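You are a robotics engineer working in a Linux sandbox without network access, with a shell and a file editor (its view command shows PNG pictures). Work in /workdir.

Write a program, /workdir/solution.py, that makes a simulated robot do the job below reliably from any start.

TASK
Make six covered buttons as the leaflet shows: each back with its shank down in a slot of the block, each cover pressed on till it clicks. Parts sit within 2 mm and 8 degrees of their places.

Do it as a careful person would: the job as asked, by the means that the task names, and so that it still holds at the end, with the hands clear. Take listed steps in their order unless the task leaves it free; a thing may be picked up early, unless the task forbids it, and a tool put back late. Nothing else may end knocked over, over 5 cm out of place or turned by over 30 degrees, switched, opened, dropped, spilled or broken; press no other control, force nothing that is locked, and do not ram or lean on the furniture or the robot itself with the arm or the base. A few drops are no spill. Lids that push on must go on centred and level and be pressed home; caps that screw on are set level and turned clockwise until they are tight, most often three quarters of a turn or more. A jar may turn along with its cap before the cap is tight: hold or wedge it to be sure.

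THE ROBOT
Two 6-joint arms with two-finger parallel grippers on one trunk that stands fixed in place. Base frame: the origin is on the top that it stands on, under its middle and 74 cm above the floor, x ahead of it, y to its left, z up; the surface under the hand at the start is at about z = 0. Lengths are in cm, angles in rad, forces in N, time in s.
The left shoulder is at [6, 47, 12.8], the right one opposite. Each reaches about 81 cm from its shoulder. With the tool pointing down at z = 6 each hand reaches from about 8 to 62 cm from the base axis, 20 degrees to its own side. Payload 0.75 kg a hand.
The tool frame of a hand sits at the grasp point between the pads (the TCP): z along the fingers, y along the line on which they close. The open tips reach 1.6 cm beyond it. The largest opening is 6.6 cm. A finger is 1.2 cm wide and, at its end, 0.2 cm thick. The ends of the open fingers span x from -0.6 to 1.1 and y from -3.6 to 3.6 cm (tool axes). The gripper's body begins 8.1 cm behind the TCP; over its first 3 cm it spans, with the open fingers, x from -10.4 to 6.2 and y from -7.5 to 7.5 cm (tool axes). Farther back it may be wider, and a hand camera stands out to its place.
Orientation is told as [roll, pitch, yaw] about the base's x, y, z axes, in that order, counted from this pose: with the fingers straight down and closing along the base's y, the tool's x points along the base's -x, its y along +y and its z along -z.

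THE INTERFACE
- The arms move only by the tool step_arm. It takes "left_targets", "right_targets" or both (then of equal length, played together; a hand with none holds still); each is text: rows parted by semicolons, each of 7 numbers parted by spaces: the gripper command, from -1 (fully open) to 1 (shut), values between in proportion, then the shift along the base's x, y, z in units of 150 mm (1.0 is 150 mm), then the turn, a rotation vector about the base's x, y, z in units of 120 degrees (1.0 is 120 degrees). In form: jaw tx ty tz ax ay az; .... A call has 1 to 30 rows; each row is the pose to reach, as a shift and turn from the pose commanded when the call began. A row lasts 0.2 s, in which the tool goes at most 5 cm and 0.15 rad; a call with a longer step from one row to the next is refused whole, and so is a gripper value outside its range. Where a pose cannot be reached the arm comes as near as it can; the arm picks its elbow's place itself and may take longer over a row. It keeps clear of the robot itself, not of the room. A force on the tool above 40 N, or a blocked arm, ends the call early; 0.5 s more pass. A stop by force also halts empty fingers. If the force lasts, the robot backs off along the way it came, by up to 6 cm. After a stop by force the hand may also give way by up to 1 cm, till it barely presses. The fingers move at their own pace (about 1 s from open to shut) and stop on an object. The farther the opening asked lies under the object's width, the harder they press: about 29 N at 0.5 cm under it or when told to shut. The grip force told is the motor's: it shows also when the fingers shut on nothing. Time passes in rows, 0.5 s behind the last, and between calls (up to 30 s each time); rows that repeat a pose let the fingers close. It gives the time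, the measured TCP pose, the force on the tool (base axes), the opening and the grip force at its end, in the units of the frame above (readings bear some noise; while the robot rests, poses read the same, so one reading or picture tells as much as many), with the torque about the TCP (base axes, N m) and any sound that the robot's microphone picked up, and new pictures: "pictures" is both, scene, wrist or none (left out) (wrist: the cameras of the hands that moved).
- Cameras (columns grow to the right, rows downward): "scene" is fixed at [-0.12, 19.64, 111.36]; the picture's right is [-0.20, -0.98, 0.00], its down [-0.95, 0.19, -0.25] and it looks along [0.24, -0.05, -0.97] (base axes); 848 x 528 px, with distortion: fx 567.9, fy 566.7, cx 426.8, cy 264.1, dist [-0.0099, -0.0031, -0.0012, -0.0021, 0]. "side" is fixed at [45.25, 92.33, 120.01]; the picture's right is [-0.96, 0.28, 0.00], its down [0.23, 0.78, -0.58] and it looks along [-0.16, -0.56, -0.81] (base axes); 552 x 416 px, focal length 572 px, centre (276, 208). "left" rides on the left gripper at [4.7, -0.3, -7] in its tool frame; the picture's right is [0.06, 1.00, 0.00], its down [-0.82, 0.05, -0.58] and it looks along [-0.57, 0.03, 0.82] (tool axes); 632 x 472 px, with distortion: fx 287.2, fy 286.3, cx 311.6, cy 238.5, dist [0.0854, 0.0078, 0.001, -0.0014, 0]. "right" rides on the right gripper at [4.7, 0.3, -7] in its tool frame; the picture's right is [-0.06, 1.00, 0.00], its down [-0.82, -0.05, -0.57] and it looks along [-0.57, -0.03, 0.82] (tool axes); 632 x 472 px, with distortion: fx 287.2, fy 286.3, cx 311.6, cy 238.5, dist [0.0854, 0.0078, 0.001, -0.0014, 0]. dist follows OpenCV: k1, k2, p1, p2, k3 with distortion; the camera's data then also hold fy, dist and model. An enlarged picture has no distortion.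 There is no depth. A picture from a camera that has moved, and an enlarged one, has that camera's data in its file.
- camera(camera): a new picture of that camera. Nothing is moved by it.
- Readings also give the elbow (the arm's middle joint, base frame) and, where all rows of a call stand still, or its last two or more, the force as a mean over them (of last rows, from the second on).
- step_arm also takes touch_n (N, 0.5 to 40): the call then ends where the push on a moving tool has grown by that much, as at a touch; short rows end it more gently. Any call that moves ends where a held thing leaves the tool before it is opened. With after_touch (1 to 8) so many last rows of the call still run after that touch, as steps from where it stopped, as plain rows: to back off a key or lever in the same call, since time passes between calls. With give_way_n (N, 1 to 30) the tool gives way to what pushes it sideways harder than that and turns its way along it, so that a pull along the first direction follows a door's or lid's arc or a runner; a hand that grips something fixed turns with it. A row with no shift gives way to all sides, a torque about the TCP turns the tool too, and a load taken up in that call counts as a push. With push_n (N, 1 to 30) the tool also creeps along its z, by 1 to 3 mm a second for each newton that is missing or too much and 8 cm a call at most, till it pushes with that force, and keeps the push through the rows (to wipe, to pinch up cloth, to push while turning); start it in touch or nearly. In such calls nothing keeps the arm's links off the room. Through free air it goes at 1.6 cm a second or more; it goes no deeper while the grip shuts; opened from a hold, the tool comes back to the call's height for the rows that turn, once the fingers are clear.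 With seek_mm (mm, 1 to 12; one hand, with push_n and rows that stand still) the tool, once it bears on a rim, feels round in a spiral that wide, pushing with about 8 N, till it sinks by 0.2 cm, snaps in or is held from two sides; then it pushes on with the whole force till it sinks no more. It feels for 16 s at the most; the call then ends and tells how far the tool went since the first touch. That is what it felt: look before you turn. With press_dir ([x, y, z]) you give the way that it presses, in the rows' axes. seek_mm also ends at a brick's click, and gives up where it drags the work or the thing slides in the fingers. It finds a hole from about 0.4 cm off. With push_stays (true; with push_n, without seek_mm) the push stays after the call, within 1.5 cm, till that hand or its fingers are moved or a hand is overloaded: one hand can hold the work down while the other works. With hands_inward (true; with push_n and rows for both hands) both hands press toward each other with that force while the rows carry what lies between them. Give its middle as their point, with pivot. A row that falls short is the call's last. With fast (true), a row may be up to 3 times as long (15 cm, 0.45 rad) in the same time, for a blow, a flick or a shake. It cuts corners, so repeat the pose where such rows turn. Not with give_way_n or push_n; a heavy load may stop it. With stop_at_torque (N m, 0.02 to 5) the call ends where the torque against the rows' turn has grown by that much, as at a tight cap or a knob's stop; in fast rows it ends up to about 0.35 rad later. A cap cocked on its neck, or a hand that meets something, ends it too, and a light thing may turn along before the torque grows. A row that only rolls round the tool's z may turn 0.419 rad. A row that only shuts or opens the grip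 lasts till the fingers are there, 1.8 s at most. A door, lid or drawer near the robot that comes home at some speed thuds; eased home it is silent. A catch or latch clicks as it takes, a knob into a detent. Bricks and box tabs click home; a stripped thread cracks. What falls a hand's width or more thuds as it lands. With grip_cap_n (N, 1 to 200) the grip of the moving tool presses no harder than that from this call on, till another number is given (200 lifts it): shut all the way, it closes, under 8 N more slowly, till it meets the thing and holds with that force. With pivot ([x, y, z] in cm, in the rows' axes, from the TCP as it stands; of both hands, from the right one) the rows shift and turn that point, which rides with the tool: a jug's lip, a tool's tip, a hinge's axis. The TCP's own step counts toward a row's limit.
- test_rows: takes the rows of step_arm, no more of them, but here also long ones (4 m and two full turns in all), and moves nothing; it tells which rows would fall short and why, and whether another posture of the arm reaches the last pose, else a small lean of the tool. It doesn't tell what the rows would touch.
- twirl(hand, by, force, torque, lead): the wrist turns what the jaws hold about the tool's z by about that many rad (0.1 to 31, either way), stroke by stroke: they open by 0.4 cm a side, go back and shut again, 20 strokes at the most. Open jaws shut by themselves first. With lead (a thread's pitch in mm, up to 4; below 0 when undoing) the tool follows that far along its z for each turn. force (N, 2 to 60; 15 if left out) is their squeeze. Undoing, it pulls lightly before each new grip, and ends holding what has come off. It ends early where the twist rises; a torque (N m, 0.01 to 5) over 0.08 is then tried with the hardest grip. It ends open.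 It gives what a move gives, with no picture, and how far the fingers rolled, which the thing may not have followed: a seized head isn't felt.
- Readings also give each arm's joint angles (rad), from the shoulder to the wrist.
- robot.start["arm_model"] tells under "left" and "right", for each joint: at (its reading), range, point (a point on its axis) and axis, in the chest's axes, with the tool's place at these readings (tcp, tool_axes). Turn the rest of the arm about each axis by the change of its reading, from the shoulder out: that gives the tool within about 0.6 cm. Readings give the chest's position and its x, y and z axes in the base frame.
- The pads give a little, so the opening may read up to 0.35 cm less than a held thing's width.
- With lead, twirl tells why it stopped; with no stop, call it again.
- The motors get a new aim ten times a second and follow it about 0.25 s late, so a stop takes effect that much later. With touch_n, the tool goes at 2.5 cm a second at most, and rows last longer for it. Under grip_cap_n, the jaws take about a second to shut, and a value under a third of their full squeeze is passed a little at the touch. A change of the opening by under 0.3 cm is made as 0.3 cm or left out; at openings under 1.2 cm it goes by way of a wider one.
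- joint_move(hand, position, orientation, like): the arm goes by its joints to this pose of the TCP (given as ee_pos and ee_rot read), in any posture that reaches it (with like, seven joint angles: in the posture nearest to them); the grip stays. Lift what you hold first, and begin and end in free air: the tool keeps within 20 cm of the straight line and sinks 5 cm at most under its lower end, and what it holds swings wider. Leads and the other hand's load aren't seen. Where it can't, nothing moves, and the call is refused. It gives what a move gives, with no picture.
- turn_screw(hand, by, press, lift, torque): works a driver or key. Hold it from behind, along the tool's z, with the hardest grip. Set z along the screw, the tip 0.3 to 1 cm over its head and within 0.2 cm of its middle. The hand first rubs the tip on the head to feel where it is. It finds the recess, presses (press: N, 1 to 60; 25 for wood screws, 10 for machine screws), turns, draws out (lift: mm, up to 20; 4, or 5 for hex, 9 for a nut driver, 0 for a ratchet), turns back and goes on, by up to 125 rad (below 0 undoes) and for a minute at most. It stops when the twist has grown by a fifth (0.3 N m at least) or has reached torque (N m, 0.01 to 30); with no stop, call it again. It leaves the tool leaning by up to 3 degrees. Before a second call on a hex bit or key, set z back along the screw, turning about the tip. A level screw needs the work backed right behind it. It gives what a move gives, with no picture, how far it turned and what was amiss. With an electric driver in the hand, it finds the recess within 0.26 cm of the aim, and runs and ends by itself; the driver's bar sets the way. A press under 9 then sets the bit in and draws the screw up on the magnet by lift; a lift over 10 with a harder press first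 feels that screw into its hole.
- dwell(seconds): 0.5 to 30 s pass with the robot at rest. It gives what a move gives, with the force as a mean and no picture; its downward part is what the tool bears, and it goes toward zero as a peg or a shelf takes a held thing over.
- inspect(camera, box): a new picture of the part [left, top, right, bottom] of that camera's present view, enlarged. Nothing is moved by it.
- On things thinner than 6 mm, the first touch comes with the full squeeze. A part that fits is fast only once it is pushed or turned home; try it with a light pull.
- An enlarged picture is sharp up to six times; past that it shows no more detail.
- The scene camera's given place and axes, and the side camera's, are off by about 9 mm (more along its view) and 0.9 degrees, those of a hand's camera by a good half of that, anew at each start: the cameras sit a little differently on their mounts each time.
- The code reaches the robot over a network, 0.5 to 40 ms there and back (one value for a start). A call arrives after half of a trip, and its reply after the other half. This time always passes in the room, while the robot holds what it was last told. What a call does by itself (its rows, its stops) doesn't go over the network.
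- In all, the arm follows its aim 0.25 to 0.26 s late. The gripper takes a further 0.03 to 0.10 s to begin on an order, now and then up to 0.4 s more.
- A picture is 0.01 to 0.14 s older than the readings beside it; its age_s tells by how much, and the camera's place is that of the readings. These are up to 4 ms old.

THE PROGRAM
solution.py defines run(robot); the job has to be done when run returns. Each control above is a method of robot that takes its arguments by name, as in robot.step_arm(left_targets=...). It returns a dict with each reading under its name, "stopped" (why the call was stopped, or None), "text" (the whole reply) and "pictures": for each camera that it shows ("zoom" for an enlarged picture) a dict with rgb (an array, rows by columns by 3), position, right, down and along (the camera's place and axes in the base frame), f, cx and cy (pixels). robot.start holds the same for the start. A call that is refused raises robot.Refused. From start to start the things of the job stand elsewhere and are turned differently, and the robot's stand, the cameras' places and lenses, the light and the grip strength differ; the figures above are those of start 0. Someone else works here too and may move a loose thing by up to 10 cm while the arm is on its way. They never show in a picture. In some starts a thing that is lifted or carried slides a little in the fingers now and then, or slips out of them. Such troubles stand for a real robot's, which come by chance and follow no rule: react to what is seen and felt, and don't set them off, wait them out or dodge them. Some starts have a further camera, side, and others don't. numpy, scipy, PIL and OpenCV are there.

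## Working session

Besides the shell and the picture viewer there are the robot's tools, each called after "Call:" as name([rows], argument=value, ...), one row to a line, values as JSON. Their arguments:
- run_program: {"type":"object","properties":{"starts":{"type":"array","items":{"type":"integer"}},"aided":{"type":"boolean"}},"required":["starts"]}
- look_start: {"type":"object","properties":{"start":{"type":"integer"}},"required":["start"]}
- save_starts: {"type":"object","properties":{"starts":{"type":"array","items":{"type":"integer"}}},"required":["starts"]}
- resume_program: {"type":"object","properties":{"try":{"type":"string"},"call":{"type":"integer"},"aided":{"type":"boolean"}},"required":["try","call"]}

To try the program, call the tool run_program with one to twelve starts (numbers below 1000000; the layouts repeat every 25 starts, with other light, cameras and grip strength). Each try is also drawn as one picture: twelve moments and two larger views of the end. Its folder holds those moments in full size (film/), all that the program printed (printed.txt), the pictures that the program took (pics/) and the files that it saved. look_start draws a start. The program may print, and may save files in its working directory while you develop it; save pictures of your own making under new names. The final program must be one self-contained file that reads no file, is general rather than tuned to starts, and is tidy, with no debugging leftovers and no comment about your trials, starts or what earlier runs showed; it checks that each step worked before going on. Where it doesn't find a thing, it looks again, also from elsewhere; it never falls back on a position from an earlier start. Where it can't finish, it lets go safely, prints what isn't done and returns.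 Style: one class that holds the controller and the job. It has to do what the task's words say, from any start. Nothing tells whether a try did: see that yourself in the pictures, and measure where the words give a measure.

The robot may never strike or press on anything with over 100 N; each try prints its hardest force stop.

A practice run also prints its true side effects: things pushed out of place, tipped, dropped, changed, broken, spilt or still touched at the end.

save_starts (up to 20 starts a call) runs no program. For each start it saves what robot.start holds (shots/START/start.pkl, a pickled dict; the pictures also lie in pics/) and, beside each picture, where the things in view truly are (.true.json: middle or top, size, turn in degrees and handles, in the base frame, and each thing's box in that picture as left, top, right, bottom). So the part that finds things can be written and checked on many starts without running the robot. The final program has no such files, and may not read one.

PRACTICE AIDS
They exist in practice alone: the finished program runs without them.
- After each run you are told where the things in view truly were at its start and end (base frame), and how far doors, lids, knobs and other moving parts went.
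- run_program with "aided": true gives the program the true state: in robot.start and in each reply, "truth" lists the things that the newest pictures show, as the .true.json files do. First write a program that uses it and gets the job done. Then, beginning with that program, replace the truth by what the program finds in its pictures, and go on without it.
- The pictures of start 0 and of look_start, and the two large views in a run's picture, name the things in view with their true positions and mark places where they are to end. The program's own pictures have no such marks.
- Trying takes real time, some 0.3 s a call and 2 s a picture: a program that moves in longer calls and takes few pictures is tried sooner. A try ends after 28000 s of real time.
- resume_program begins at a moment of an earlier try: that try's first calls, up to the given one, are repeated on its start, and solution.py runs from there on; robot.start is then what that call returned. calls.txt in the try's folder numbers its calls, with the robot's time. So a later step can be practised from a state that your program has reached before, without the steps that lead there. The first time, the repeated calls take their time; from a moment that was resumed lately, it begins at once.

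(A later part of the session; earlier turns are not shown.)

```bash
cd /workdir && ls && wc -l src/*.py && cat src/00_head.py src/10_pictures.py src/12_things.py
```

```text
dev
mont.py
pic.py
pics
runs
shots
solution.py
src
start0
tmp
  138 src/00_head.py
  177 src/10_pictures.py
  121 src/12_things.py
  147 src/14_parts.py
   52 src/20_arm.py
  157 src/22_motion.py
  169 src/30_survey.py
  274 src/40_job.py
 1235 total
"""Makes six covered buttons: backs into the slots of the block, then covers pressed onto them.

Lengths are in cm and angles in rad. Poses are 4x4 matrices. A part's frame lies in the middle
of its top with z up; a back's y axis runs along its shank. The block's frame lies in the middle
of its top, y along the slots and x toward the row of large buttons.
"""
from itertools import product
from types import SimpleNamespace as Record

import cv2
import numpy as np
from numpy.linalg import inv, norm
from scipy import ndimage
from scipy.spatial.transform import Rotation

X, Y, Z = np.eye(3)
DOWN = np.diag([-1.0, 1.0, -1.0])
HANDS = ("left", "right")
OPEN = 6.6
TRIES = 8
CARRY_HEIGHT, FREE_HEIGHT = 7.0, 12.0
TIPS = np.array([0.33, 0.0, 1.6])
EASEL = np.array([[x, y, z] for x, z in ((0, 0), (13.5, 26.5), (19.3, 0)) for y in (-21, 21)])
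AREA = np.array([[4.0, -36.0], [64.0, 72.0]])
BLOCK_HALF, BLOCK_TOP = np.array([6.72, 10.47]), 2.0
SLOTS = np.array([[x, y, 0.0] for x in (3.1, -3.5) for y in (6.8, 0.0, -6.8)])
# The leaflet's steps in order: each kind of part with the number of the slot that it goes to.
STEPS = [("large back", 2), ("large back", 1), ("large back", 0),
         ("small back", 5), ("small back", 4), ("small back", 3),
         ("red cover", 2), ("yellow cover", 1), ("blue cover", 0),
         ("orange cover", 5), ("pink cover", 4), ("green cover", 3)]
BACKS = {"large back": 2.0, "small back": 1.5}
COVERS = {"red cover": 2.2, "yellow cover": 2.2, "blue cover": 2.2,
          "orange cover": 1.7, "pink cover": 1.7, "green cover": 1.7}
RADIUS = {**BACKS, **COVERS}
# Heights: of the part, of its top over the block when home, and from its top down to where it is gripped.
SHAPES = {**dict.fromkeys(BACKS, Record(height=1.6, seat=0.8, grip=0.5)),
          **dict.fromkeys(COVERS, Record(height=1.4, seat=1.5, grip=0.85))}
EDGE, FIRST_EDGE, DARK_LINE, WHITE_LINE = range(4)
# A cover's hue, its white ring and the border of its middle as shares of its radius, and that border's look.
PRINTS = {"red cover": (1, 0.425, 0.663, WHITE_LINE), "yellow cover": (45, 0.441, 0.667, DARK_LINE),
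          "blue cover": (218, 0.444, 0.645, EDGE), "orange cover": (23, 0.442, 0.667, DARK_LINE),
          "pink cover": (318, 0.443, 0.669, DARK_LINE), "green cover": (136, 0.443, 0.643, EDGE)}
# Where a fit begins: factors on the distance, each with tilts about the part's x and y axes.
VARIANTS = [(1, 0, 0), (1, 0, 0.45), (1, 0, -0.45), (0.93, 0, 0), (1.07, 0, 0),
            (1, 0.4, 0), (1, -0.4, 0), (1, 0, 0.85), (1, 0, -0.85)]
# How far each joint's command has to lead it before it overcomes its friction.
FRICTION = np.array([0.0022, 0.0, 0.006, 0.002, 0.001, 0.002])
SHOULDER_FRICTION = np.array([0, 0.0003, 0, 0, 0, 0])
STIFFNESS = np.array([43.0, 265.0, 227.0, 78.0, 37.0, 10.4]) * 100
# Balls (x, y, z, radius in the tool's frame) that enclose the gripper and the wrist.
HULL = np.array([[0.3, 3.2, 0.8, 0.9], [0.3, -3.2, 0.8, 0.9], [0.3, 4, -2.5, 1.5], [0.3, -4, -2.5, 1.5],
                 [0, 5.5, -6, 2], [0, -5.5, -6, 2], [0, 5, -9.5, 2.8], [0, -5, -9.5, 2.8],
                 [4.2, 0, -8.7, 2.3], [-8, 0, -10, 2.8], [-8.5, 0, -13, 3], [-4, 0, -12, 3],
                 [0, 0, -15, 4], [0, 0, -21, 4]])
# Points of the tool's frame, each with the distance that the robot keeps it from the arm's own base.
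GUARDED = np.array([[0, 3.6, 0, 13.3], [0, -3.6, 0, 13.3], [0, 5, -8, 15.5], [0, -5, -8, 15.5], [0, 0, -20, 15.2]])


def turn(vector):
    return Rotation.from_rotvec(np.array(vector, float)).as_matrix()


def turn_of(matrix):
    return Rotation.from_matrix(matrix[:3, :3]).as_rotvec()


def frame(rotation=np.eye(3), origin=(0, 0, 0)):
    pose = np.eye(4)
    pose[:3, :3], pose[:3, 3] = rotation, origin
    return pose


def camera_pose(picture):
    axes = np.column_stack([picture["right"], picture["down"], picture["along"]])
    return frame(Rotation.from_matrix(axes).as_matrix(), picture["position"])


def shift(vector):
    return frame(origin=vector)


def carry(pose, points):
    return np.asarray(points) @ pose[:3, :3].T + pose[:3, 3]


def unit(vectors):
    return vectors / (norm(vectors, axis=-1, keepdims=True) + 1e-12)


def swing(a, b):
    """The shortest rotation vector that takes direction a to direction b."""
    axis = np.cross(a, b)
    return unit(axis) * np.arctan2(norm(axis), np.dot(a, b))


def tilt_of(pose):
    return norm(swing(Z, pose[:3, 2]))


def levelled(pose):
    return frame(turn(swing(pose[:3, 2], Z)) @ pose[:3, :3], pose[:3, 3])


def apart(a, b):
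    """The level distance between two poses."""
    return norm(a[:2, 3] - b[:2, 3])


def grid(*axes):
    return np.stack(np.meshgrid(*axes, indexing="ij"), -1).reshape(-1, len(axes)).astype(float)


def changed(record, **fields):
    return Record(**{**vars(record), **fields})


class Setback(Exception):
    """A step did not work; it may be tried again."""


class ButtonMaker:
    def __init__(self, robot):
        self.robot, self.state = robot, dict(robot.start)
        self.scene_error = np.eye(4)
        self.block = self.leaflet = None
        self.boards, self.loose, self.failed_grasps = [], [], []
        self.filled, self.pressed, self.clicked = {}, set(), False
        self.arms = {}
        for hand in HANDS:
            model = robot.start["arm_model"][hand]
            corners = np.array([*model["point"][1:6:2], model["tcp"]])
            mount = inv(self.reading(hand)) @ camera_pose(robot.start["pictures"][hand])
            self.arms[hand] = Record(
                shoulder=corners[0] + robot.start["chest position"], lengths=norm(np.diff(corners, axis=0), axis=1),
                mount=mount, camera=mount, twist=np.zeros(3), offset=np.zeros(3), calibrated=False,
                slack=np.zeros(6), gap=OPEN, held=None)

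    # ------------------------------------------------------------------ pictures

    def as_view(self, picture, hand=None):
        rgb = picture["rgb"].astype(np.float32)
        view = Record(rgb=cv2.GaussianBlur(rgb, (0, 0), 0.8), size=np.array(rgb.shape[1::-1]),
                      focal=np.array([picture["f"], picture.get("fy", picture["f"])]),
                      centre=np.array([picture["cx"], picture["cy"]]),
                      lens=picture.get("dist", np.zeros(5)), hand=hand)
        view.clear = np.zeros(rgb.shape[:2], np.float32)
        view.clear[3:-3, 3:-3] = 1
        if hand:
            view.pose = self.where(hand) @ self.arms[hand].camera
            self.hide_fingers(view)
        else:
            view.pose = self.scene_error @ camera_pose(picture)
        if self.leaflet is not None:
            corners = carry(inv(view.pose) @ self.leaflet, EASEL)
            inside = (corners + np.linspace(0, 1, 20)[:, None, None, None] * (corners[:, None] - corners)).reshape(-1, 3)
            self.hide(view, inside[inside[:, 2] > 1])
        return view

    def look(self, camera, box=None):
        """A picture without distortion of the whole view or of a box of it."""
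        size = np.array(self.robot.start["pictures"][camera]["rgb"].shape[1::-1])
        box = [0, 0, *size] if box is None else np.clip(box, 0, np.tile(size, 2))
        reply = self.listen(self.robot.inspect(camera=camera, box=[int(value) for value in box]))
        return self.as_view(reply["pictures"]["zoom"], camera if camera in HANDS else None)

    def look_at(self, camera, points):
        """An enlarged picture that takes in these points of the base frame."""
        whole = self.as_view(self.robot.start["pictures"][camera], camera if camera in HANDS else None)
        pixels = self.pixels(whole, points)
        low = np.clip(pixels.min(0), 0, whole.size - 100)
        return self.look(camera, [*low, *np.maximum(pixels.max(0), low + 100)])

    @staticmethod
    def project(view, points):
        """Pixels of points that are given in the camera's frame."""
        depth = np.maximum(points[..., 2], 0.05)
        x, y = points[..., 0] / depth, points[..., 1] / depth
        k1, k2, p1, p2, _ = view.lens
        square = np.minimum(x * x + y * y, 3.0)
        gain = 1 + square * (k1 + square * k2)
        bent = np.stack([x * gain + 2 * p1 * x * y + p2 * (square + 2 * x * x),
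                         y * gain + 2 * p2 * x * y + p1 * (square + 2 * y * y)], -1)
        return view.centre + view.focal * bent

    def pixels(self, view, points):
        """Pixels of points that are given in the base frame."""
        return self.project(view, carry(inv(view.pose), points))

    @staticmethod
    def sample(image, pixels):
        flat = pixels.reshape(-1, pixels.shape[-2], 2).astype(np.float32)
        values = [cv2.remap(image, flat[i:i + 30000], None, cv2.INTER_LINEAR)
                  for i in range(0, len(flat), 30000)]
        return np.concatenate(values).reshape(pixels.shape[:-1] + image.shape[2:])

    def hide(self, view, points):
        """Marks what lies behind the hull of these points (camera's frame) as not to be used."""
        if len(points):
            corners = np.clip(self.project(view, points), -30000, 30000).astype(np.int32)
            cv2.fillConvexPoly(view.clear, cv2.convexHull(corners), 0)

    def hide_fingers(self, view):
        inner = self.state[view.hand + "_finger_gap"] / 2 - 0.12
        wedge = np.array([[0.7, 0, 1.7], [0.7, 0.5, 1.7], [-0.7, 0, 1.7], [2.5, 0, -5], [-1.9, 0, -5],
                          [2.5, 2.5, -5], [2.5, 9, -5], [-9, 9, -5], [-9, 0, -5]]) + inner * Y
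        for side in (-1, 1):
            self.hide(view, carry(inv(self.arms[view.hand].camera), wedge * [1, side, 1]))

    def plan_view(self, view, low, high, height, scale):
        """The picture laid onto a level plane: rows go along x and columns along y."""
        xs, ys = (np.arange(low[i], high[i], 1 / scale) for i in (0, 1))
        pixels = self.pixels(view, grid(xs, ys, [height])).reshape(len(xs), len(ys), 2)
        return Record(rgb=self.sample(view.rgb, pixels), clear=self.sample(view.clear, pixels) > 0.99,
                      low=np.array(low[:2], float), scale=scale, height=height)

    # ------------------------------------------------------------------ outlines and their fit

    @staticmethod
    def stroke(start, end, count, kind=EDGE):
        """Outline rows hold a point, the line's direction there and its kind."""
        start, end = np.array(start, float), np.array(end, float)
        points = start + (end - start) * ((np.arange(count) + 1) / (count + 1))[:, None]
        return np.column_stack([points, np.tile(unit(end - start), (count, 1)), np.full(count, kind)])

    def rectangle(self, middle, half_x, half_y, spacing):
        corners = np.array([[1, -1, 0], [1, 1, 0], [-1, 1, 0], [-1, -1, 0]]) * [half_x, half_y, 0] + middle
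        return np.vstack([self.stroke(a, b, max(2, int(norm(b - a) / spacing)))
                          for a, b in zip(corners, np.roll(corners, -1, 0))])

    @staticmethod
    def circle(middle, radius, count, kind=EDGE):
        angles = np.linspace(0, 2 * np.pi, count, endpoint=False)
        out = np.column_stack([np.cos(angles), np.sin(angles), 0 * angles])
        return np.column_stack([middle + radius * out, np.cross(Z, out), np.full(count, kind)])

    def silhouette(self, profile, eye, count):
        """Where rays from the eye graze a round part with this profile of radii and heights."""
        rows = self.circle(0, 1, count)
        spread = (profile[:, 0] - (rows[:, :3] @ eye)[:, None]) / np.maximum(eye[2] - profile[:, 1], 0.1)
        radius, height = profile[spread.argmax(1)].T
        rows[:, :3] = rows[:, :3] * radius[:, None] + height[:, None] * Z
        return rows

    def trace(self, view, pose, outline):
        """Pixels of an outline at this pose in the camera's frame, and their outward normals."""
        pixels = self.project(view, carry(pose, outline[:, :3]))
        ahead = self.project(view, carry(pose, outline[:, :3] + 0.01 * outline[:, 3:6]))
        return pixels, unit(ahead - pixels)[:, ::-1] * [-1, 1]

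    def match_edges(self, view, pose, outline, reach):
        """For each outline point, the picture's edge across it within reach, and how clear it is."""
        pixels, across = self.trace(view, pose, outline)
        kinds = outline[:, 6:]
        beside = outline[:, :3] + np.where(kinds == WHITE_LINE, 0.09, 0.05) * np.cross(outline[:, 3:6], Z)
        widths = np.abs(np.sum((self.project(view, carry(pose, beside)) - pixels) * across, 1, keepdims=True))
        flank = (np.where(np.isin(kinds, (DARK_LINE, WHITE_LINE)), widths + 1.5, 1.0) * across)[:, None]
        steps = np.arange(-reach - 0.5, reach + 0.6, 0.5)
        strip = pixels[:, None] + steps[:, None] * across[:, None]
        inner, middle, outer = (self.sample(view.rgb, strip + side * flank) for side in (-1, 0, 1))
        dark = (outer + inner - 2 * middle).mean(-1) - 0.5 * np.abs((outer - inner).mean(-1))
        drops = np.maximum([middle.min(-1) - outer.min(-1), middle.min(-1) - inner.min(-1)], 0)
        white = 2 * np.sqrt(drops.prod(0))
        response = np.select([kinds == DARK_LINE, kinds == WHITE_LINE], [dark, white], norm(outer - inner, axis=-1))
        response /= middle.mean((1, 2))[:, None] + 40
        response *= (self.sample(view.clear, strip) > 0.99) & (self.sample(view.clear, pixels)[:, None] > 0.99)
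        before, peak, after = response[:, :-2], response[:, 1:-1], response[:, 2:]
        strength = np.where((peak > before) & (peak >= after) & (np.minimum(before, after) > 0), peak, 0)
        merit = strength * np.exp(-0.5 * (steps[1:-1] / reach) ** 2)
        passed = np.cumsum(strength > 0.08, 1) - (strength > 0.08)
        merit[(kinds == FIRST_EDGE) & (passed > 0)] = 0
        best = np.arange(len(outline)), merit.argmax(1)
        bend = np.minimum(before[best] - 2 * peak[best] + after[best], -1e-9)
        offset = steps[1:-1][best[1]] + np.clip(0.25 * (before[best] - after[best]) / bend, -0.5, 0.5)
        return pixels + offset[:, None] * across, across, np.clip((strength[best] - 0.025) / 0.06, 0, 1)

    def fit(self, view, pose, outline_for, reaches, doubt, spins=True):
        """Moves a pose (camera's frame) till its outline lies on the picture's edges.

        outline_for gives the outline as seen from a point; doubt is how far, in cm and rad, the
        first pose may be off; without spins it is not turned about its own z. Gives the pose and
        the shares of the outline that are met and shown.
        """
        first, stiffness = pose, np.diag(np.repeat(doubt, 3) ** -2.0)
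        stiffness[3:, 3:] += (not spins) * 1e6 * np.outer(pose[:3, 2], pose[:3, 2])
        for reach in reaches:
            outline = outline_for(inv(pose)[:3, 3])
            edges, across, weights = self.match_edges(view, pose, outline, reach)
            noise = max(0.5, reach / 5)
            for _ in range(4):
                points = carry(pose, outline[:, :3])
                pixels = self.project(view, points)
                misses = np.sum((edges - pixels) * across, 1)
                slopes = np.stack([np.sum((self.project(view, points + 1e-3 * axis) - pixels) * across, 1)
                                   for axis in (X, Y, Z)], 1) * 1e3
                jacobian = np.hstack([slopes, np.cross(points - pose[:3, 3], slopes)])
                trust = weights / (noise**2 + misses**2)
                covariance = inv(jacobian.T @ (jacobian * trust[:, None]) + stiffness)
                gone = np.r_[pose[:3, 3] - first[:3, 3], turn_of(pose @ inv(first))]
                step = covariance @ (jacobian.T @ (trust * misses) - stiffness @ gone)
                pose = frame(turn(step[3:]) @ pose[:3, :3], pose[:3, 3] + step[:3])
        shown = self.sample(view.clear, pixels) > 0.99
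        met = np.sum(weights * np.exp(-0.5 * misses**2))
        return Record(pose=pose, share=met / max(shown.sum(), 20), shown=shown.mean())

    def edge_score(self, view, poses, outline, flank):
        """How well an outline lies on edges at each of many like poses in the camera's frame."""
        _, across = self.trace(view, poses[len(poses) // 2], outline)
        points = outline[:, :3] @ poses[:, :3, :3].transpose(0, 2, 1) + poses[:, None, :3, 3]
        pixels = self.project(view, points)
        shade = np.log(view.rgb + 12)
        sides = [self.sample(shade, pixels + side * flank * across) for side in (-1, 1)]
        contrast = norm(sides[0] - sides[1], axis=-1) * (np.minimum(*sides).min(-1) > 2.4)
        return np.mean(contrast / (contrast + 0.3), 1)

    # ------------------------------------------------------------------ fingers, block, leaflet

    def find_fingers(self, view):
        """The camera's true place on the hand, from the edges of the open fingers; or None."""
        strokes = []
        for side in (-1, 1):
            near, far = TIPS + [0.514, side * OPEN / 2, 0], TIPS + [-0.514, side * OPEN / 2, 0]
            strokes += [self.stroke(near + [0, side * 0.076, 0], near + [0.98, side * 1.22, -4], 20),
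                        self.stroke(near, far, 12), self.stroke(far, far + [-1.04, 0, -6], 24)]
        outline = np.vstack(strokes)
        whole = changed(view, clear=np.ones_like(view.clear))
        offsets = grid(np.arange(-1.2, 1.21, 0.06), np.arange(-1.2, 1.21, 0.06), np.arange(-2.1, 2.11, 0.15))
        poses = np.tile(inv(self.arms[view.hand].camera), (len(offsets), 1, 1))
        poses[:, :3, 3] += offsets
        best = poses[self.edge_score(whole, poses, outline[::2], 2.5).argmax()]
        fitted = self.fit(whole, best, lambda eye: outline, (6, 3, 2), (1.0, 0.006))
        return inv(fitted.pose) if fitted.share > 0.6 else None

    @staticmethod
    def darkness(plan):
        """How much darker than its surroundings each narrow mark of a plan view is, from 0 to 1."""
        grey = plan.rgb.mean(2)
        size = int(0.55 * plan.scale) * 2 + 1
        ground = cv2.morphologyEx(grey, cv2.MORPH_CLOSE, cv2.getStructuringElement(cv2.MORPH_ELLIPSE, (size, size)))
        return (ground - grey) / (ground + 25) * plan.clear

    def block_guesses(self, view, low, high):
        """The likeliest rough poses of the block within an area, from the pattern of its slots."""
        if self.block is not None:
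            yield self.block
        plan = self.plan_view(view, np.subtract(low, 9), np.add(high, 9), BLOCK_TOP, 8)
        smooth, dark = cv2.blur(plan.rgb, (9, 9)), self.darkness(plan)
        marks = cv2.GaussianBlur(dark * (np.ptp(smooth, axis=2) < 0.4 * (smooth.max(2) + 10)), (0, 0), 1.5)
        marks = cv2.dilate(marks, np.ones((7, 7))) - 1.5 * cv2.blur(dark, (33, 33))
        for cover in self.spot_rings(plan) if self.filled else []:
            cv2.circle(marks, np.int32((cover[1::-1, 3] - plan.low[::-1]) * plan.scale).tolist(), 4, 0.4, -1)
        marks = cv2.GaussianBlur(marks, (0, 0), 2.0)
        places = grid(np.arange(low[0], high[0], 0.25), np.arange(low[1], high[1], 0.25))
        yaws = np.radians(np.arange(-45, 46, 3))
        eye = view.pose[:3, 3]
        tops = np.array([[SHAPES[self.filled[slot]].seat if slot in self.filled else 0] for slot in range(len(SLOTS))])
        spread = 1 + tops / (eye[2] - BLOCK_TOP - tops)
        scores = []
        for yaw in yaws:
            slots = eye[:2] + spread * (places[:, None] + (SLOTS @ turn(yaw * Z).T - eye)[:, :2])
            scores.append(self.sample(marks, ((slots - plan.low) * plan.scale)[..., ::-1]).mean(1))
        best, best_yaws = np.max(scores, 0), yaws[np.argmax(scores, 0)]
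        for _ in range(8):
            place, yaw = places[best.argmax()], best_yaws[best.argmax()]
            yield frame(turn(yaw * Z), [*place, BLOCK_TOP])
            if self.block is not None:
                yield frame(self.block[:3, :3], [*place, BLOCK_TOP])
            best[norm(places - place, axis=1) < 2] = -1

    def block_outline(self, eye, fine):
        """What shows of the block and the parts in it from a point in the block's frame."""
        rows = [self.rectangle(0, *BLOCK_HALF, 0.3)] + [self.rectangle(slot, 0.27, 0.67, 0.25) for slot in SLOTS]
        if fine:
            rows += [self.circle(slot, 2.173 if slot[0] > 0 else 1.672, 48, DARK_LINE) for slot in SLOTS]
        rows = np.vstack(rows)
        for slot in sorted(self.filled, key=lambda slot: -norm(SLOTS[slot] - eye)):
            kind = self.filled[slot]
            top = SLOTS[slot] + SHAPES[kind].seat * Z
            for height in np.linspace(0, top[2], 3):
                rise = ((height - rows[:, 2]) / (eye[2] - rows[:, 2]))[:, None]
                rows = rows[norm(rows[:, :2] + rise * (eye[:2] - rows[:, :2]) - top[:2], axis=1) > RADIUS[kind] + 0.08]
            own = self.part_outline(kind, eye - top, 2 if fine else 0)[::4]
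            rows = np.vstack([rows, own + [*top, 0, 0, 0, 0]])
        return rows

    def fit_block(self, view, guess, rough):
        """Fits the block from a pose that may be off by rough; gives it in the base frame."""
        pose = inv(view.pose) @ guess
        scale = view.focal[0] / max(norm(pose[:3, 3]), 11)
        if rough > 0.3:
            reaches = [max(2, rough * share * scale) for share in (1, 0.7, 0.4, 0.25)]
            pose = self.fit(view, pose, lambda eye: self.block_outline(eye, False), reaches, (rough, 0.05)).pose
        reaches = [max(1.5, reach * scale) for reach in (0.25, 0.15, 0.08, 0.06)]
        fitted = self.fit(view, pose, lambda eye: self.block_outline(eye, True), reaches, (rough / 2, rough / 20))
        fitted.pose = view.pose @ fitted.pose
        fitted.share *= min(1, fitted.shown / 0.08)
        return fitted

    def find_block(self, view, low, high):
        """The block's pose as a picture shows it within an area; or None."""
        best = Record(share=0.55, pose=None)
        for guess in self.block_guesses(view, low, high):
            best = max(best, self.fit_block(view, guess, 0.9), key=lambda fitted: fitted.share)
            if best.share > 0.82:
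                break
        return best.pose

    def find_boards(self, view):
        """The outlines of the wooden boards."""
        plan = self.plan_view(view, *AREA, 0.8, 2)
        hue, saturation, _ = cv2.split(cv2.cvtColor(plan.rgb / 255, cv2.COLOR_RGB2HSV))
        wood = ndimage.binary_fill_holes((hue > 10) & (hue < 50) & (saturation > 0.3))
        labels, count = ndimage.label(ndimage.binary_opening(wood, np.ones((9, 9))))
        patches = [np.argwhere(labels == index + 1) / plan.scale + plan.low for index in range(count)]
        return [cv2.boxPoints(cv2.minAreaRect(patch.astype(np.float32))) for patch in patches if len(patch) > 500]

    def find_leaflet(self, view):
        """The pose of the middle of the leaflet's foot, x pointing away from its reader; or None."""
        sheet = self.rectangle([14.85, 0, 0], 14.85, 21, 2.5)
        outward = np.cross(sheet[:, 3:6], Z)
        lean = frame(turn(-1.1 * Y))
        white = np.log(view.rgb.min(2) + 12)
        best = np.array([*(self.block[:2, 3] + [16, 0]), 0.0])
        for spans, margin in (((14, 18, 0.6), 1.0), ((1.5, 1.5, 0.06), 0.35)):
            places = best + grid(*(np.linspace(-span, span, 29) for span in spans))
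            cos, sin = np.cos(places[:, 2:]), np.sin(places[:, 2:])
            sides = []
            for side in (-1, 1):
                x, y, z = carry(lean, sheet[:, :3] + side * margin * outward).T
                points = np.stack([places[:, :1] + cos * x - sin * y, places[:, 1:2] + sin * x + cos * y,
                                   z + 0 * cos], -1)
                sides.append(self.sample(white, self.pixels(view, points)))
            scores = np.mean(np.clip(sides[0] - sides[1], -0.3, 1.0) * (np.minimum(*sides) > 2.4), 1)
            best = places[scores.argmax()]
        return frame(turn(best[2] * Z), [*best[:2], 0]) if scores.max() > 0.12 else None
```

```bash
cd /workdir && cat src/14_parts.py
```

```text
    # ------------------------------------------------------------------ backs and covers

    def spot_dashes(self, plan):
        """Level poses at dark dashes on a plain grey ground, as on the top of a back."""
        dark = self.darkness(plan)
        labels, _ = ndimage.label(dark > 0.2)
        around = np.array([[x, y, 0] for x in (-0.5, 0.5) for y in (-0.7, -0.25, 0.25, 0.7)])
        for index, box in enumerate(ndimage.find_objects(labels), 1):
            mark = dark[box] * (labels[box] == index)
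            points = (np.argwhere(mark > mark.max() / 2) + [box[0].start, box[1].start]) / plan.scale + plan.low
            if not 0.12 < len(points) / plan.scale**2 < 1.1:
                continue
            spread, axes = np.linalg.eigh(np.cov(points.T))
            width, length = np.sqrt(12 * np.abs(spread))
            if not (1.0 < length < 2.3 and width < length / 3.3):
                continue
            pose = frame(turn(np.arctan2(-axes[0, 1], axes[1, 1]) * Z), [*points.mean(0), plan.height])
            ground = self.sample(plan.rgb, ((carry(pose, around)[:, :2] - plan.low) * plan.scale)[:, ::-1])
            colour = np.median(ground, 0)
            plain = np.median(norm(ground - colour, axis=1)) < 0.2 * colour.max()
            if plain and np.ptp(colour) < 0.5 * colour.max() and colour.max() > 40:
                yield pose

    @staticmethod
    def spot_rings(plan):
        """Level poses at the middles of concentric rings, as on the top of a cover."""
        along_x, along_y = np.gradient(np.log(plan.rgb + 12), axis=(0, 1))
        grain = ((along_x + 1j * along_y) ** 2).sum(2) * plan.clear
        grain /= np.abs(grain) + (0.45 / plan.scale) ** 2
        span = np.arange(-int(1.2 * plan.scale), int(1.2 * plan.scale) + 1) / plan.scale
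        offset = span[:, None] + 1j * span
        band = (np.abs(offset) > 0.15) & (np.abs(offset) < 1.1)
        kernel = np.exp(2j * np.angle(offset)) * band / band.sum()
        score = sum(cv2.filter2D(part(grain).astype(np.float32), -1, part(kernel).astype(np.float32))
                    for part in (np.real, np.imag))
        peaks = (score > 0.27) & (score == ndimage.maximum_filter(score, int(2.5 * plan.scale)))
        for peak in np.argwhere(peaks):
            yield shift([*(peak / plan.scale + plan.low), plan.height])

    def part_outline(self, kind, eye, detail=2):
        radius = RADIUS[kind]
        if kind in BACKS:
            ends = [self.stroke([0.07, y, 0], [-0.07, y, 0], 12) for y in (-0.803, 0.803)]
            levels = [[self.rectangle(0, 0.152, 0.803, 0.09), *ends, self.circle(0, radius - 0.143, 90, FIRST_EDGE)],
                      [], [self.circle(-0.159 * Z, radius, 90)]]
        else:
            profile = np.array([[radius, -1.33], [radius, -0.61], [0.96 * radius, -0.4], [0.645 * radius, -0.13]])
            _, ring, border, look = PRINTS[kind]
            levels = [[self.circle(0, 0.139 * radius, 36), self.circle(-0.05 * Z, ring * radius, 48, WHITE_LINE),
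                       self.circle(-0.135 * Z, border * radius, 60, look)], [self.silhouette(profile, eye, 120)], []]
        return np.vstack([rows for level in levels[:detail + 1] for rows in level])

    def fit_part(self, view, kind, pose):
        """Fits a part from a rough pose in the camera's frame."""
        scale = view.focal[0] / pose[2, 3]
        wide = (0.5, 0.3) if kind in BACKS else (0.25, 0.15)
        for detail, reaches in enumerate([wide, (0.15, 0.08), (0.05, 0.04)]):
            fitted = self.fit(view, pose, lambda eye: self.part_outline(kind, eye, detail),
                              [max(1.5, reach * scale) for reach in reaches],
                              (1.0, 0.15 if detail or kind in BACKS else 0.02), kind in BACKS)
            pose = fitted.pose
        return fitted

    def cover_kinds(self, view, pose):
        """The covers whose colour could be the one seen at this pose (camera's frame), best first."""
        points = np.vstack([self.circle(-0.07 * radius**2 * Z, radius, 40)[:, :3]
                            for radius in np.arange(0.35, 1.55, 0.1)])
        pixels = self.project(view, carry(pose, points))
        colours = self.sample(view.rgb, pixels)[self.sample(view.clear, pixels) > 0.99]
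        if len(colours) < 200:
            return []
        hue, saturation, value = cv2.cvtColor(colours[None] / 255, cv2.COLOR_RGB2HSV)[0].T
        telling = np.argsort(saturation * np.minimum(value / np.median(value), 1) - 0.15 * (value > 0.97))[-100:]
        burnt_white = ["yellow cover", "orange cover"] * int(np.median(colours[:, :2].min(1)) > 235)
        if np.median(saturation[telling]) < 0.2:
            return burnt_white
        mean = np.mean(np.exp(1j * np.radians(hue[telling])))
        misses = {kind: abs(np.angle(mean / np.exp(1j * np.radians(PRINTS[kind][0])), deg=True)) for kind in COVERS}
        limit = min(45, min(misses.values()) + 14)
        return [kind for kind in sorted(misses, key=misses.get) if misses[kind] < limit] + burnt_white

    def search_part(self, view, kinds, pose, spare):
        """The part of one of these kinds that fits best near a pose, within about spare of its height."""
        guess, best = inv(view.pose) @ pose, Record(kind=None, pose=pose, merit=0.0)
        for (distance, *tilt), kind in product(VARIANTS, kinds):
            fitted = self.fit_part(view, kind, frame(guess[:3, :3] @ turn([*tilt, 0]), distance * guess[:3, 3]))
            found = view.pose @ fitted.pose
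            merit = fitted.share - 0.1 * ((found - pose)[2, 3] / (spare + 0.06 * guess[2, 3])) ** 4
            if merit > best.merit and fitted.shown > 0.45 and found[2, 2] > 0.4:
                best = Record(kind=kind, pose=found, merit=merit)
            if best.merit > 0.87:
                break
        return best

    def roughness(self, view, back):
        """How uneven the colour is between the dash and the rim of a back."""
        points = grid(*[np.arange(-2, 2, 0.1)] * 2, [0])
        plain = (norm(points, axis=1) < RADIUS[back.kind] - 0.35) & (np.abs(points[:, :2]) > [0.4, 1.05]).any(1)
        around = points[plain] + 0.07 * np.array([[X], [-X], [Y], [-Y]])
        colours = self.sample(view.rgb, self.pixels(view, carry(back.pose, around)))
        return np.percentile(np.ptp(colours, axis=0).max(1) / (colours.mean((0, 2)) + 30), 75)

    def parts_in(self, view, low, high, height=1.8):
        """All backs and covers that a picture shows within an area at about this height."""
        plan = self.plan_view(view, low, high, height, 12)
        parts = [self.search_part(view, BACKS, pose, 1.2) for pose in self.spot_dashes(plan)]
        parts = [changed(part, merit=part.merit - 1.5 * self.roughness(view, part)) for part in parts if part.kind]
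        for pose in self.spot_rings(plan):
            known = [part.kind for part in self.loose if part.kind in COVERS and apart(part.pose, pose) < 2]
            kinds = dict.fromkeys(self.cover_kinds(view, inv(view.pose) @ pose) + known)
            parts.append(self.search_part(view, kinds, pose, 1.2))
        parts = [part for part in parts if part.merit > 0.64 and not self.is_mirage(view, part.kind, part.pose)]
        return self.distinct(sorted(parts, key=lambda part: -part.merit))

    def is_mirage(self, view, kind, pose):
        """Tells whether what looks like a part is a piece of an arm's base, or an empty slot in its ring."""
        place = self.at_height(view, pose, BLOCK_TOP)[:3, 3]
        like_slot = (kind in BACKS and np.min(norm(carry(self.block, SLOTS) - place, axis=1)) < 0.8
                     and abs(pose[:3, 0] @ self.block[:3, 1]) < 0.15)
        if view.hand and like_slot:
            return abs(pose[2, 3] - BLOCK_TOP - SHAPES[kind].seat) > 0.6
        return any(norm((place - arm.shoulder)[:2]) < 12 for arm in self.arms.values())

    @staticmethod
    def distinct(parts):
        """Of parts that were seen at one place, the first."""
        return [part for index, part in enumerate(parts)
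                if all(apart(part.pose, other.pose) > 2.0 for other in parts[:index])]

    @staticmethod
    def at_height(view, pose, height):
        """A pose moved along the camera's ray to this height."""
        ray = pose[:3, 3] - view.pose[:3, 3]
        return shift(ray * (height - pose[2, 3]) / ray[2]) @ pose

    def refit(self, view, kind, pose):
        """The pose of a part that is known to lie near this one, turned as nearly like it as can be; or None."""
        fitted = self.fit_part(view, kind, inv(view.pose) @ pose)
        best = Record(pose=view.pose @ fitted.pose, merit=1.06 * fitted.share * (fitted.shown > 0.4))
        if best.merit < (0.86 if kind in BACKS else 0.95):
            plan = self.plan_view(changed(view, pose=inv(pose) @ view.pose), [-2.5, -2.5], [2.5, 2.5], 0, 16)
            for spot in [np.eye(4), *(self.spot_dashes(plan) if kind in BACKS else self.spot_rings(plan))]:
                best = max(best, self.search_part(view, [kind], pose @ spot, 1.0), key=lambda part: part.merit)
        if best.merit < 0.62:
            return None
        x, y, _ = best.pose[:3, :3].T @ pose[:3, 0]
        return best.pose @ frame(turn((np.pi * (x < 0) if kind in BACKS else np.arctan2(y, x)) * Z))
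```

```bash
cd /workdir && cat src/20_arm.py src/22_motion.py
```

```text
    # ------------------------------------------------------------------ arm geometry

    def reading(self, hand):
        rotation = Rotation.from_euler("xyz", self.state[hand + "_ee_rot"]).as_matrix() @ DOWN
        return frame(rotation, self.state[hand + "_ee_pos"])

    def forward(self, hand, q):
        """Tool pose for the angles of waist, shoulder, elbow, forearm, wrist and roll."""
        arm = self.arms[hand]
        waist = turn(q[0] * Z)
        forearm = waist @ turn((q[1] + q[2]) * Y)
        tool = forearm @ turn(q[3] * Z) @ turn(q[4] * Y) @ turn(q[5] * Z)
        links = np.array([waist @ turn(q[1] * Y) @ Z, forearm @ Z, tool @ Z])
        return frame(tool, arm.shoulder + arm.lengths @ links)

    def joints(self, hand, pose):
        """Joint angles for a tool pose with the elbow up; it is straight where out of reach."""
        arm = self.arms[hand]
        upper, fore, tool = arm.lengths
        wrist = pose[:3, 3] - tool * pose[:3, 2] - arm.shoulder
        waist = np.arctan2(wrist[1], wrist[0])
        elbow = np.arccos(np.clip((wrist @ wrist - upper**2 - fore**2) / (2 * upper * fore), -1, 1))
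        shoulder = (np.arctan2(norm(wrist[:2]), wrist[2])
                    - np.arctan2(fore * np.sin(elbow), upper + fore * np.cos(elbow)))
        rest = (turn(waist * Z) @ turn((shoulder + elbow) * Y)).T @ pose[:3, :3]
        return np.array([waist, shoulder, elbow, np.arctan2(rest[1, 2], rest[0, 2]),
                         np.arccos(np.clip(rest[2, 2], -1, 1)), np.arctan2(rest[2, 1], -rest[2, 0])])

    def reachable(self, hand, pose, spare=0.0):
        pose = self.corrected(hand, pose, -1)
        q = self.joints(hand, pose)
        from_base = norm((carry(pose, GUARDED[:, :3]) - self.arms[hand].shoulder)[:, :2], axis=1)
        low = np.array([-2.6, -1.5, 0.2, -1.5, 0.25, -3.0]) + spare
        high = np.array([2.6, 1.4, 2.88, 1.5, 2.17, 3.0]) - spare * np.array([1, 0.2, 0.3, 1, 1, 1])
        return bool(np.all((q > low) & (q < high)) and np.all(from_base > GUARDED[:, 3] + 5 * spare))

    def from_polar(self, hand, polar):
        """Tool pose from bearing, radius and height about the shoulder, two leans and a roll."""
        bearing, radius, height, lean_x, lean_y, roll = polar
        about = turn(bearing * Z)
        origin = self.arms[hand].shoulder * [1, 1, 0] + about @ [radius, 0, height]
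        return frame(about @ turn([lean_x, lean_y, 0]) @ turn(roll * Z) @ DOWN, origin)

    def to_polar(self, hand, pose):
        offset = pose[:3, 3] - self.arms[hand].shoulder
        bearing = np.arctan2(offset[1], offset[0])
        local = turn(-bearing * Z) @ pose[:3, :3] @ DOWN
        lean = swing(Z, local[:, 2])
        rolled = turn(-lean) @ local
        return np.array([bearing, norm(offset[:2]), pose[2, 3], lean[0], lean[1],
                         np.arctan2(rolled[1, 0], rolled[0, 0])])


    # ------------------------------------------------------------------ motion

    def corrected(self, hand, pose, sign=1):
        """The true tool pose for a read one or, with sign -1, the read one for a true one."""
        arm = self.arms[hand]
        twist = turn(self.to_polar(hand, pose)[0] * Z) @ arm.twist
        return frame(turn(sign * twist) @ pose[:3, :3], pose[:3, 3] + sign * arm.offset)

    def where(self, hand):
        return self.corrected(hand, self.reading(hand))

    def learn(self, hand, pose):
        """Takes this as the tool's true pose now."""
        arm, read = self.arms[hand], self.reading(hand)
        arm.twist = turn(-self.to_polar(hand, read)[0] * Z) @ turn_of(pose @ inv(read))
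        arm.offset = pose[:3, 3] - read[:3, 3]

    def listen(self, reply):
        self.clicked |= any(sound in str(reply.get("heard")) for sound in ("snap", "click"))
        return reply

    def send(self, hand, aims):
        """Leads the command from the first of these poses through the others, one row each."""
        arm = self.arms[hand]
        for first in range(0, len(aims) - 1, 30):
            start, *rest = aims[first:first + 31]
            rows = [[1 - 2 * arm.gap / OPEN, *(aim - start)[:3, 3] / 15, *turn_of(aim @ inv(start)) / np.radians(120)]
                    for aim in rest]
            text = ";".join(" ".join(f"{value:.6f}" for value in row) for row in rows)
            self.state.update(self.listen(self.robot.step_arm(**{hand + "_targets": text})))
            if self.state["stopped"]:
                arm.slack = np.zeros(6)
                raise Setback(f"the {hand} arm was stopped: {self.state['stopped']}")

    def drive(self, hand, postures):
        """Leads the joints through these angles, allowing for their friction."""
        arm = self.arms[hand]
        q = self.joints(hand, self.reading(hand))
        aims = [self.forward(hand, q + arm.slack)]
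        for goal in postures:
            friction = FRICTION + SHOULDER_FRICTION * self.to_polar(hand, self.forward(hand, goal))[1]
            arm.slack = np.where(np.abs(goal - q) > 4e-4, np.sign(goal - q) * friction, arm.slack)
            aims.append(self.forward(hand, goal + arm.slack))
            q = goal
        self.send(hand, aims + aims[-1:] * 2)

    def follow(self, hand, poses):
        self.drive(hand, [self.joints(hand, self.corrected(hand, pose, -1)) for pose in poses])

    def levers(self, hand, q):
        """How the fingertips shift with each joint."""
        tips = [carry(self.forward(hand, q + step), TIPS) for step in 1e-4 * np.eye(7, 6)]
        return (np.array(tips[:6]) - tips[6]).T * 1e4

    def nudge(self, hand, step, rows=1):
        """A small shift by waist, shoulder and wrist; the elbow, which moves in jerks, is left at rest."""
        q = self.joints(hand, self.reading(hand))
        change = np.zeros(6)
        change[[0, 1, 4]] = np.linalg.solve(self.levers(hand, q)[:, [0, 1, 4]], step)
        rows = max(rows, int(np.abs(change).sum() / 0.04) + 1)
        self.drive(hand, [q + change * (row + 1) / rows for row in range(rows)])

    def line(self, hand, start, end, pace):
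        """Poses along a straight way, at most pace apart, turning as the wrist's joints allow."""
        first, last = self.to_polar(hand, start), self.to_polar(hand, end)

        def at(share):
            place = self.to_polar(hand, frame(DOWN, start[:3, 3] + share * (end - start)[:3, 3]))[:3]
            return self.from_polar(hand, [*place, *(first + share * (last - first))[3:]])

        rough = [at(share) for share in np.linspace(0, 1, 5)]
        turning = 4 * max(norm(turn_of(a @ inv(b))) for a, b in zip(rough, rough[1:]))
        count = int(max(norm((end - start)[:3, 3]) / pace, turning / 0.1)) + 1
        return [at((index + 1) / count) for index in range(count)]

    def move(self, hand, goal, pace=1.0, within=None):
        """Goes straight to a pose; with within, corrects until the readings are that near to it."""
        for _ in range(3):
            self.follow(hand, self.line(hand, self.where(hand), goal, pace))
            if within is None or norm((self.where(hand) - goal)[:3, 3]) < within:
                return

    def set_gap(self, hand, gap):
        self.arms[hand].gap = min(gap, OPEN)
        self.send(hand, [self.reading(hand)] * 5)

    def clearance(self, hand, pose):
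        """How far the gripper at this pose keeps from the leaflet, what is behind it and the trunk."""
        balls, radii = carry(pose, HULL[:, :3]), HULL[:, 3]
        from_axis = norm(balls[:, :2], axis=1)
        from_base = norm(balls[:, :2] - self.arms[hand].shoulder[:2], axis=1)
        gaps = [from_axis - 2.8, np.maximum(from_axis - 5.5, balls[:, 2] - 6), from_base - 6.5,
                np.where(HULL[:, 2] < -4, balls[:, 2] - 1.5, 99)]
        if self.leaflet is not None:
            x, y, z = carry(inv(self.leaflet), balls).T
            profile = np.max([0.454 * z - 0.891 * x, z - 26.5, x - 19.3], 0)
            outside = np.array([profile, np.abs(y) - 21])
            gaps.append(norm(np.maximum(outside, 0), axis=0) + np.minimum(outside.max(0), 0))
            rear = max([carry(self.leaflet, EASEL)[:, 0].max() + 2] + [part.pose[0, 3] + 8 for part in self.loose])
            gaps.append(rear - balls[:, 0])
        return np.min(np.array(gaps) - radii)

    def strain(self, hand, pose):
        """How awkward a tool pose is, by the joints' limits and the room around; infinite if not possible."""
        above = shift(max(0, CARRY_HEIGHT - pose[2, 3]) * Z) @ pose
        room = self.clearance(hand, pose) if self.reachable(hand, pose) and self.reachable(hand, above) else -9
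        if room < -0.5:
            return np.inf
        tight = not (self.reachable(hand, pose, 0.15) and self.reachable(hand, above, 0.15))
        return tight + max(0, 2.8 - room) ** 2 + 0.1 * abs(self.to_polar(hand, pose)[5])

    def easiest(self, hand, options):
        """Of pairs of a cost and a tool pose, the one whose cost and strain together are least."""
        best = (np.inf, None)
        for cost, pose in sorted(options, key=lambda option: option[0]):
            if cost >= best[0]:
                break
            best = min(best, (cost + self.strain(hand, pose), pose), key=lambda option: option[0])
        return best

    def route(self, hand, start, end, pace):
        """A way between two poses in free air, round the obstacles where the straight one is not clear."""
        wanted = min(2.5, self.clearance(hand, start) - 0.3, self.clearance(hand, end) - 0.3)
        first, last = self.to_polar(hand, start), self.to_polar(hand, end)
        places = (start[:3, 3] + end[:3, 3]) / 2 + grid(range(-20, 21, 5), range(-20, 21, 5), [0])
        places = sorted(places, key=lambda p: norm(p - start[:3, 3]) + norm(p - end[:3, 3]))
        for place in [None, *places]:
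            stops = [start, end]
            if place is not None:
                polar = self.to_polar(hand, frame(DOWN, place))[:3]
                stops[1:1] = [self.from_polar(hand, [*polar, *ends[3:]]) for ends in (first, last)]
                if not all(self.reachable(hand, p) and self.clearance(hand, p) > wanted for p in stops[1:3]):
                    continue
            way = [pose for a, b in zip(stops, stops[1:]) for pose in self.line(hand, a, b, pace)]
            if all(self.reachable(hand, pose, -0.05) and self.clearance(hand, pose) > wanted for pose in way):
                return way
        raise Setback(f"no clear way for the {hand} hand")

    def travel(self, hand, goal, height):
        """Rises to this height as far as the arm reaches, goes over to the goal and comes down on it."""
        def raised(pose):
            poses = [shift(lift * Z) @ pose for lift in np.arange(height - pose[2, 3], 0, -0.5)]
            return next((higher for higher in poses if self.reachable(hand, higher)), pose)

        if goal is None:
            raise Setback(f"the place is out of the {hand} hand's reach")
        start = self.where(hand)
        way = self.route(hand, raised(start), raised(goal), 2.5 if self.arms[hand].held else 3.5)
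        rise = self.line(hand, start, raised(start), 1.5)
        self.follow(hand, rise + rise[-1:] + way + way[-1:] + self.line(hand, way[-1], goal, 2.0))

    def park(self, hand, bearing=0.0):
        """Draws the hand back beside its own shoulder, away from the work."""
        goal = self.from_polar(hand, [bearing, 24, 19, 0, 0, 0])
        if norm((self.where(hand) - goal)[:3, 3]) > 3:
            self.travel(hand, goal, FREE_HEIGHT)
```

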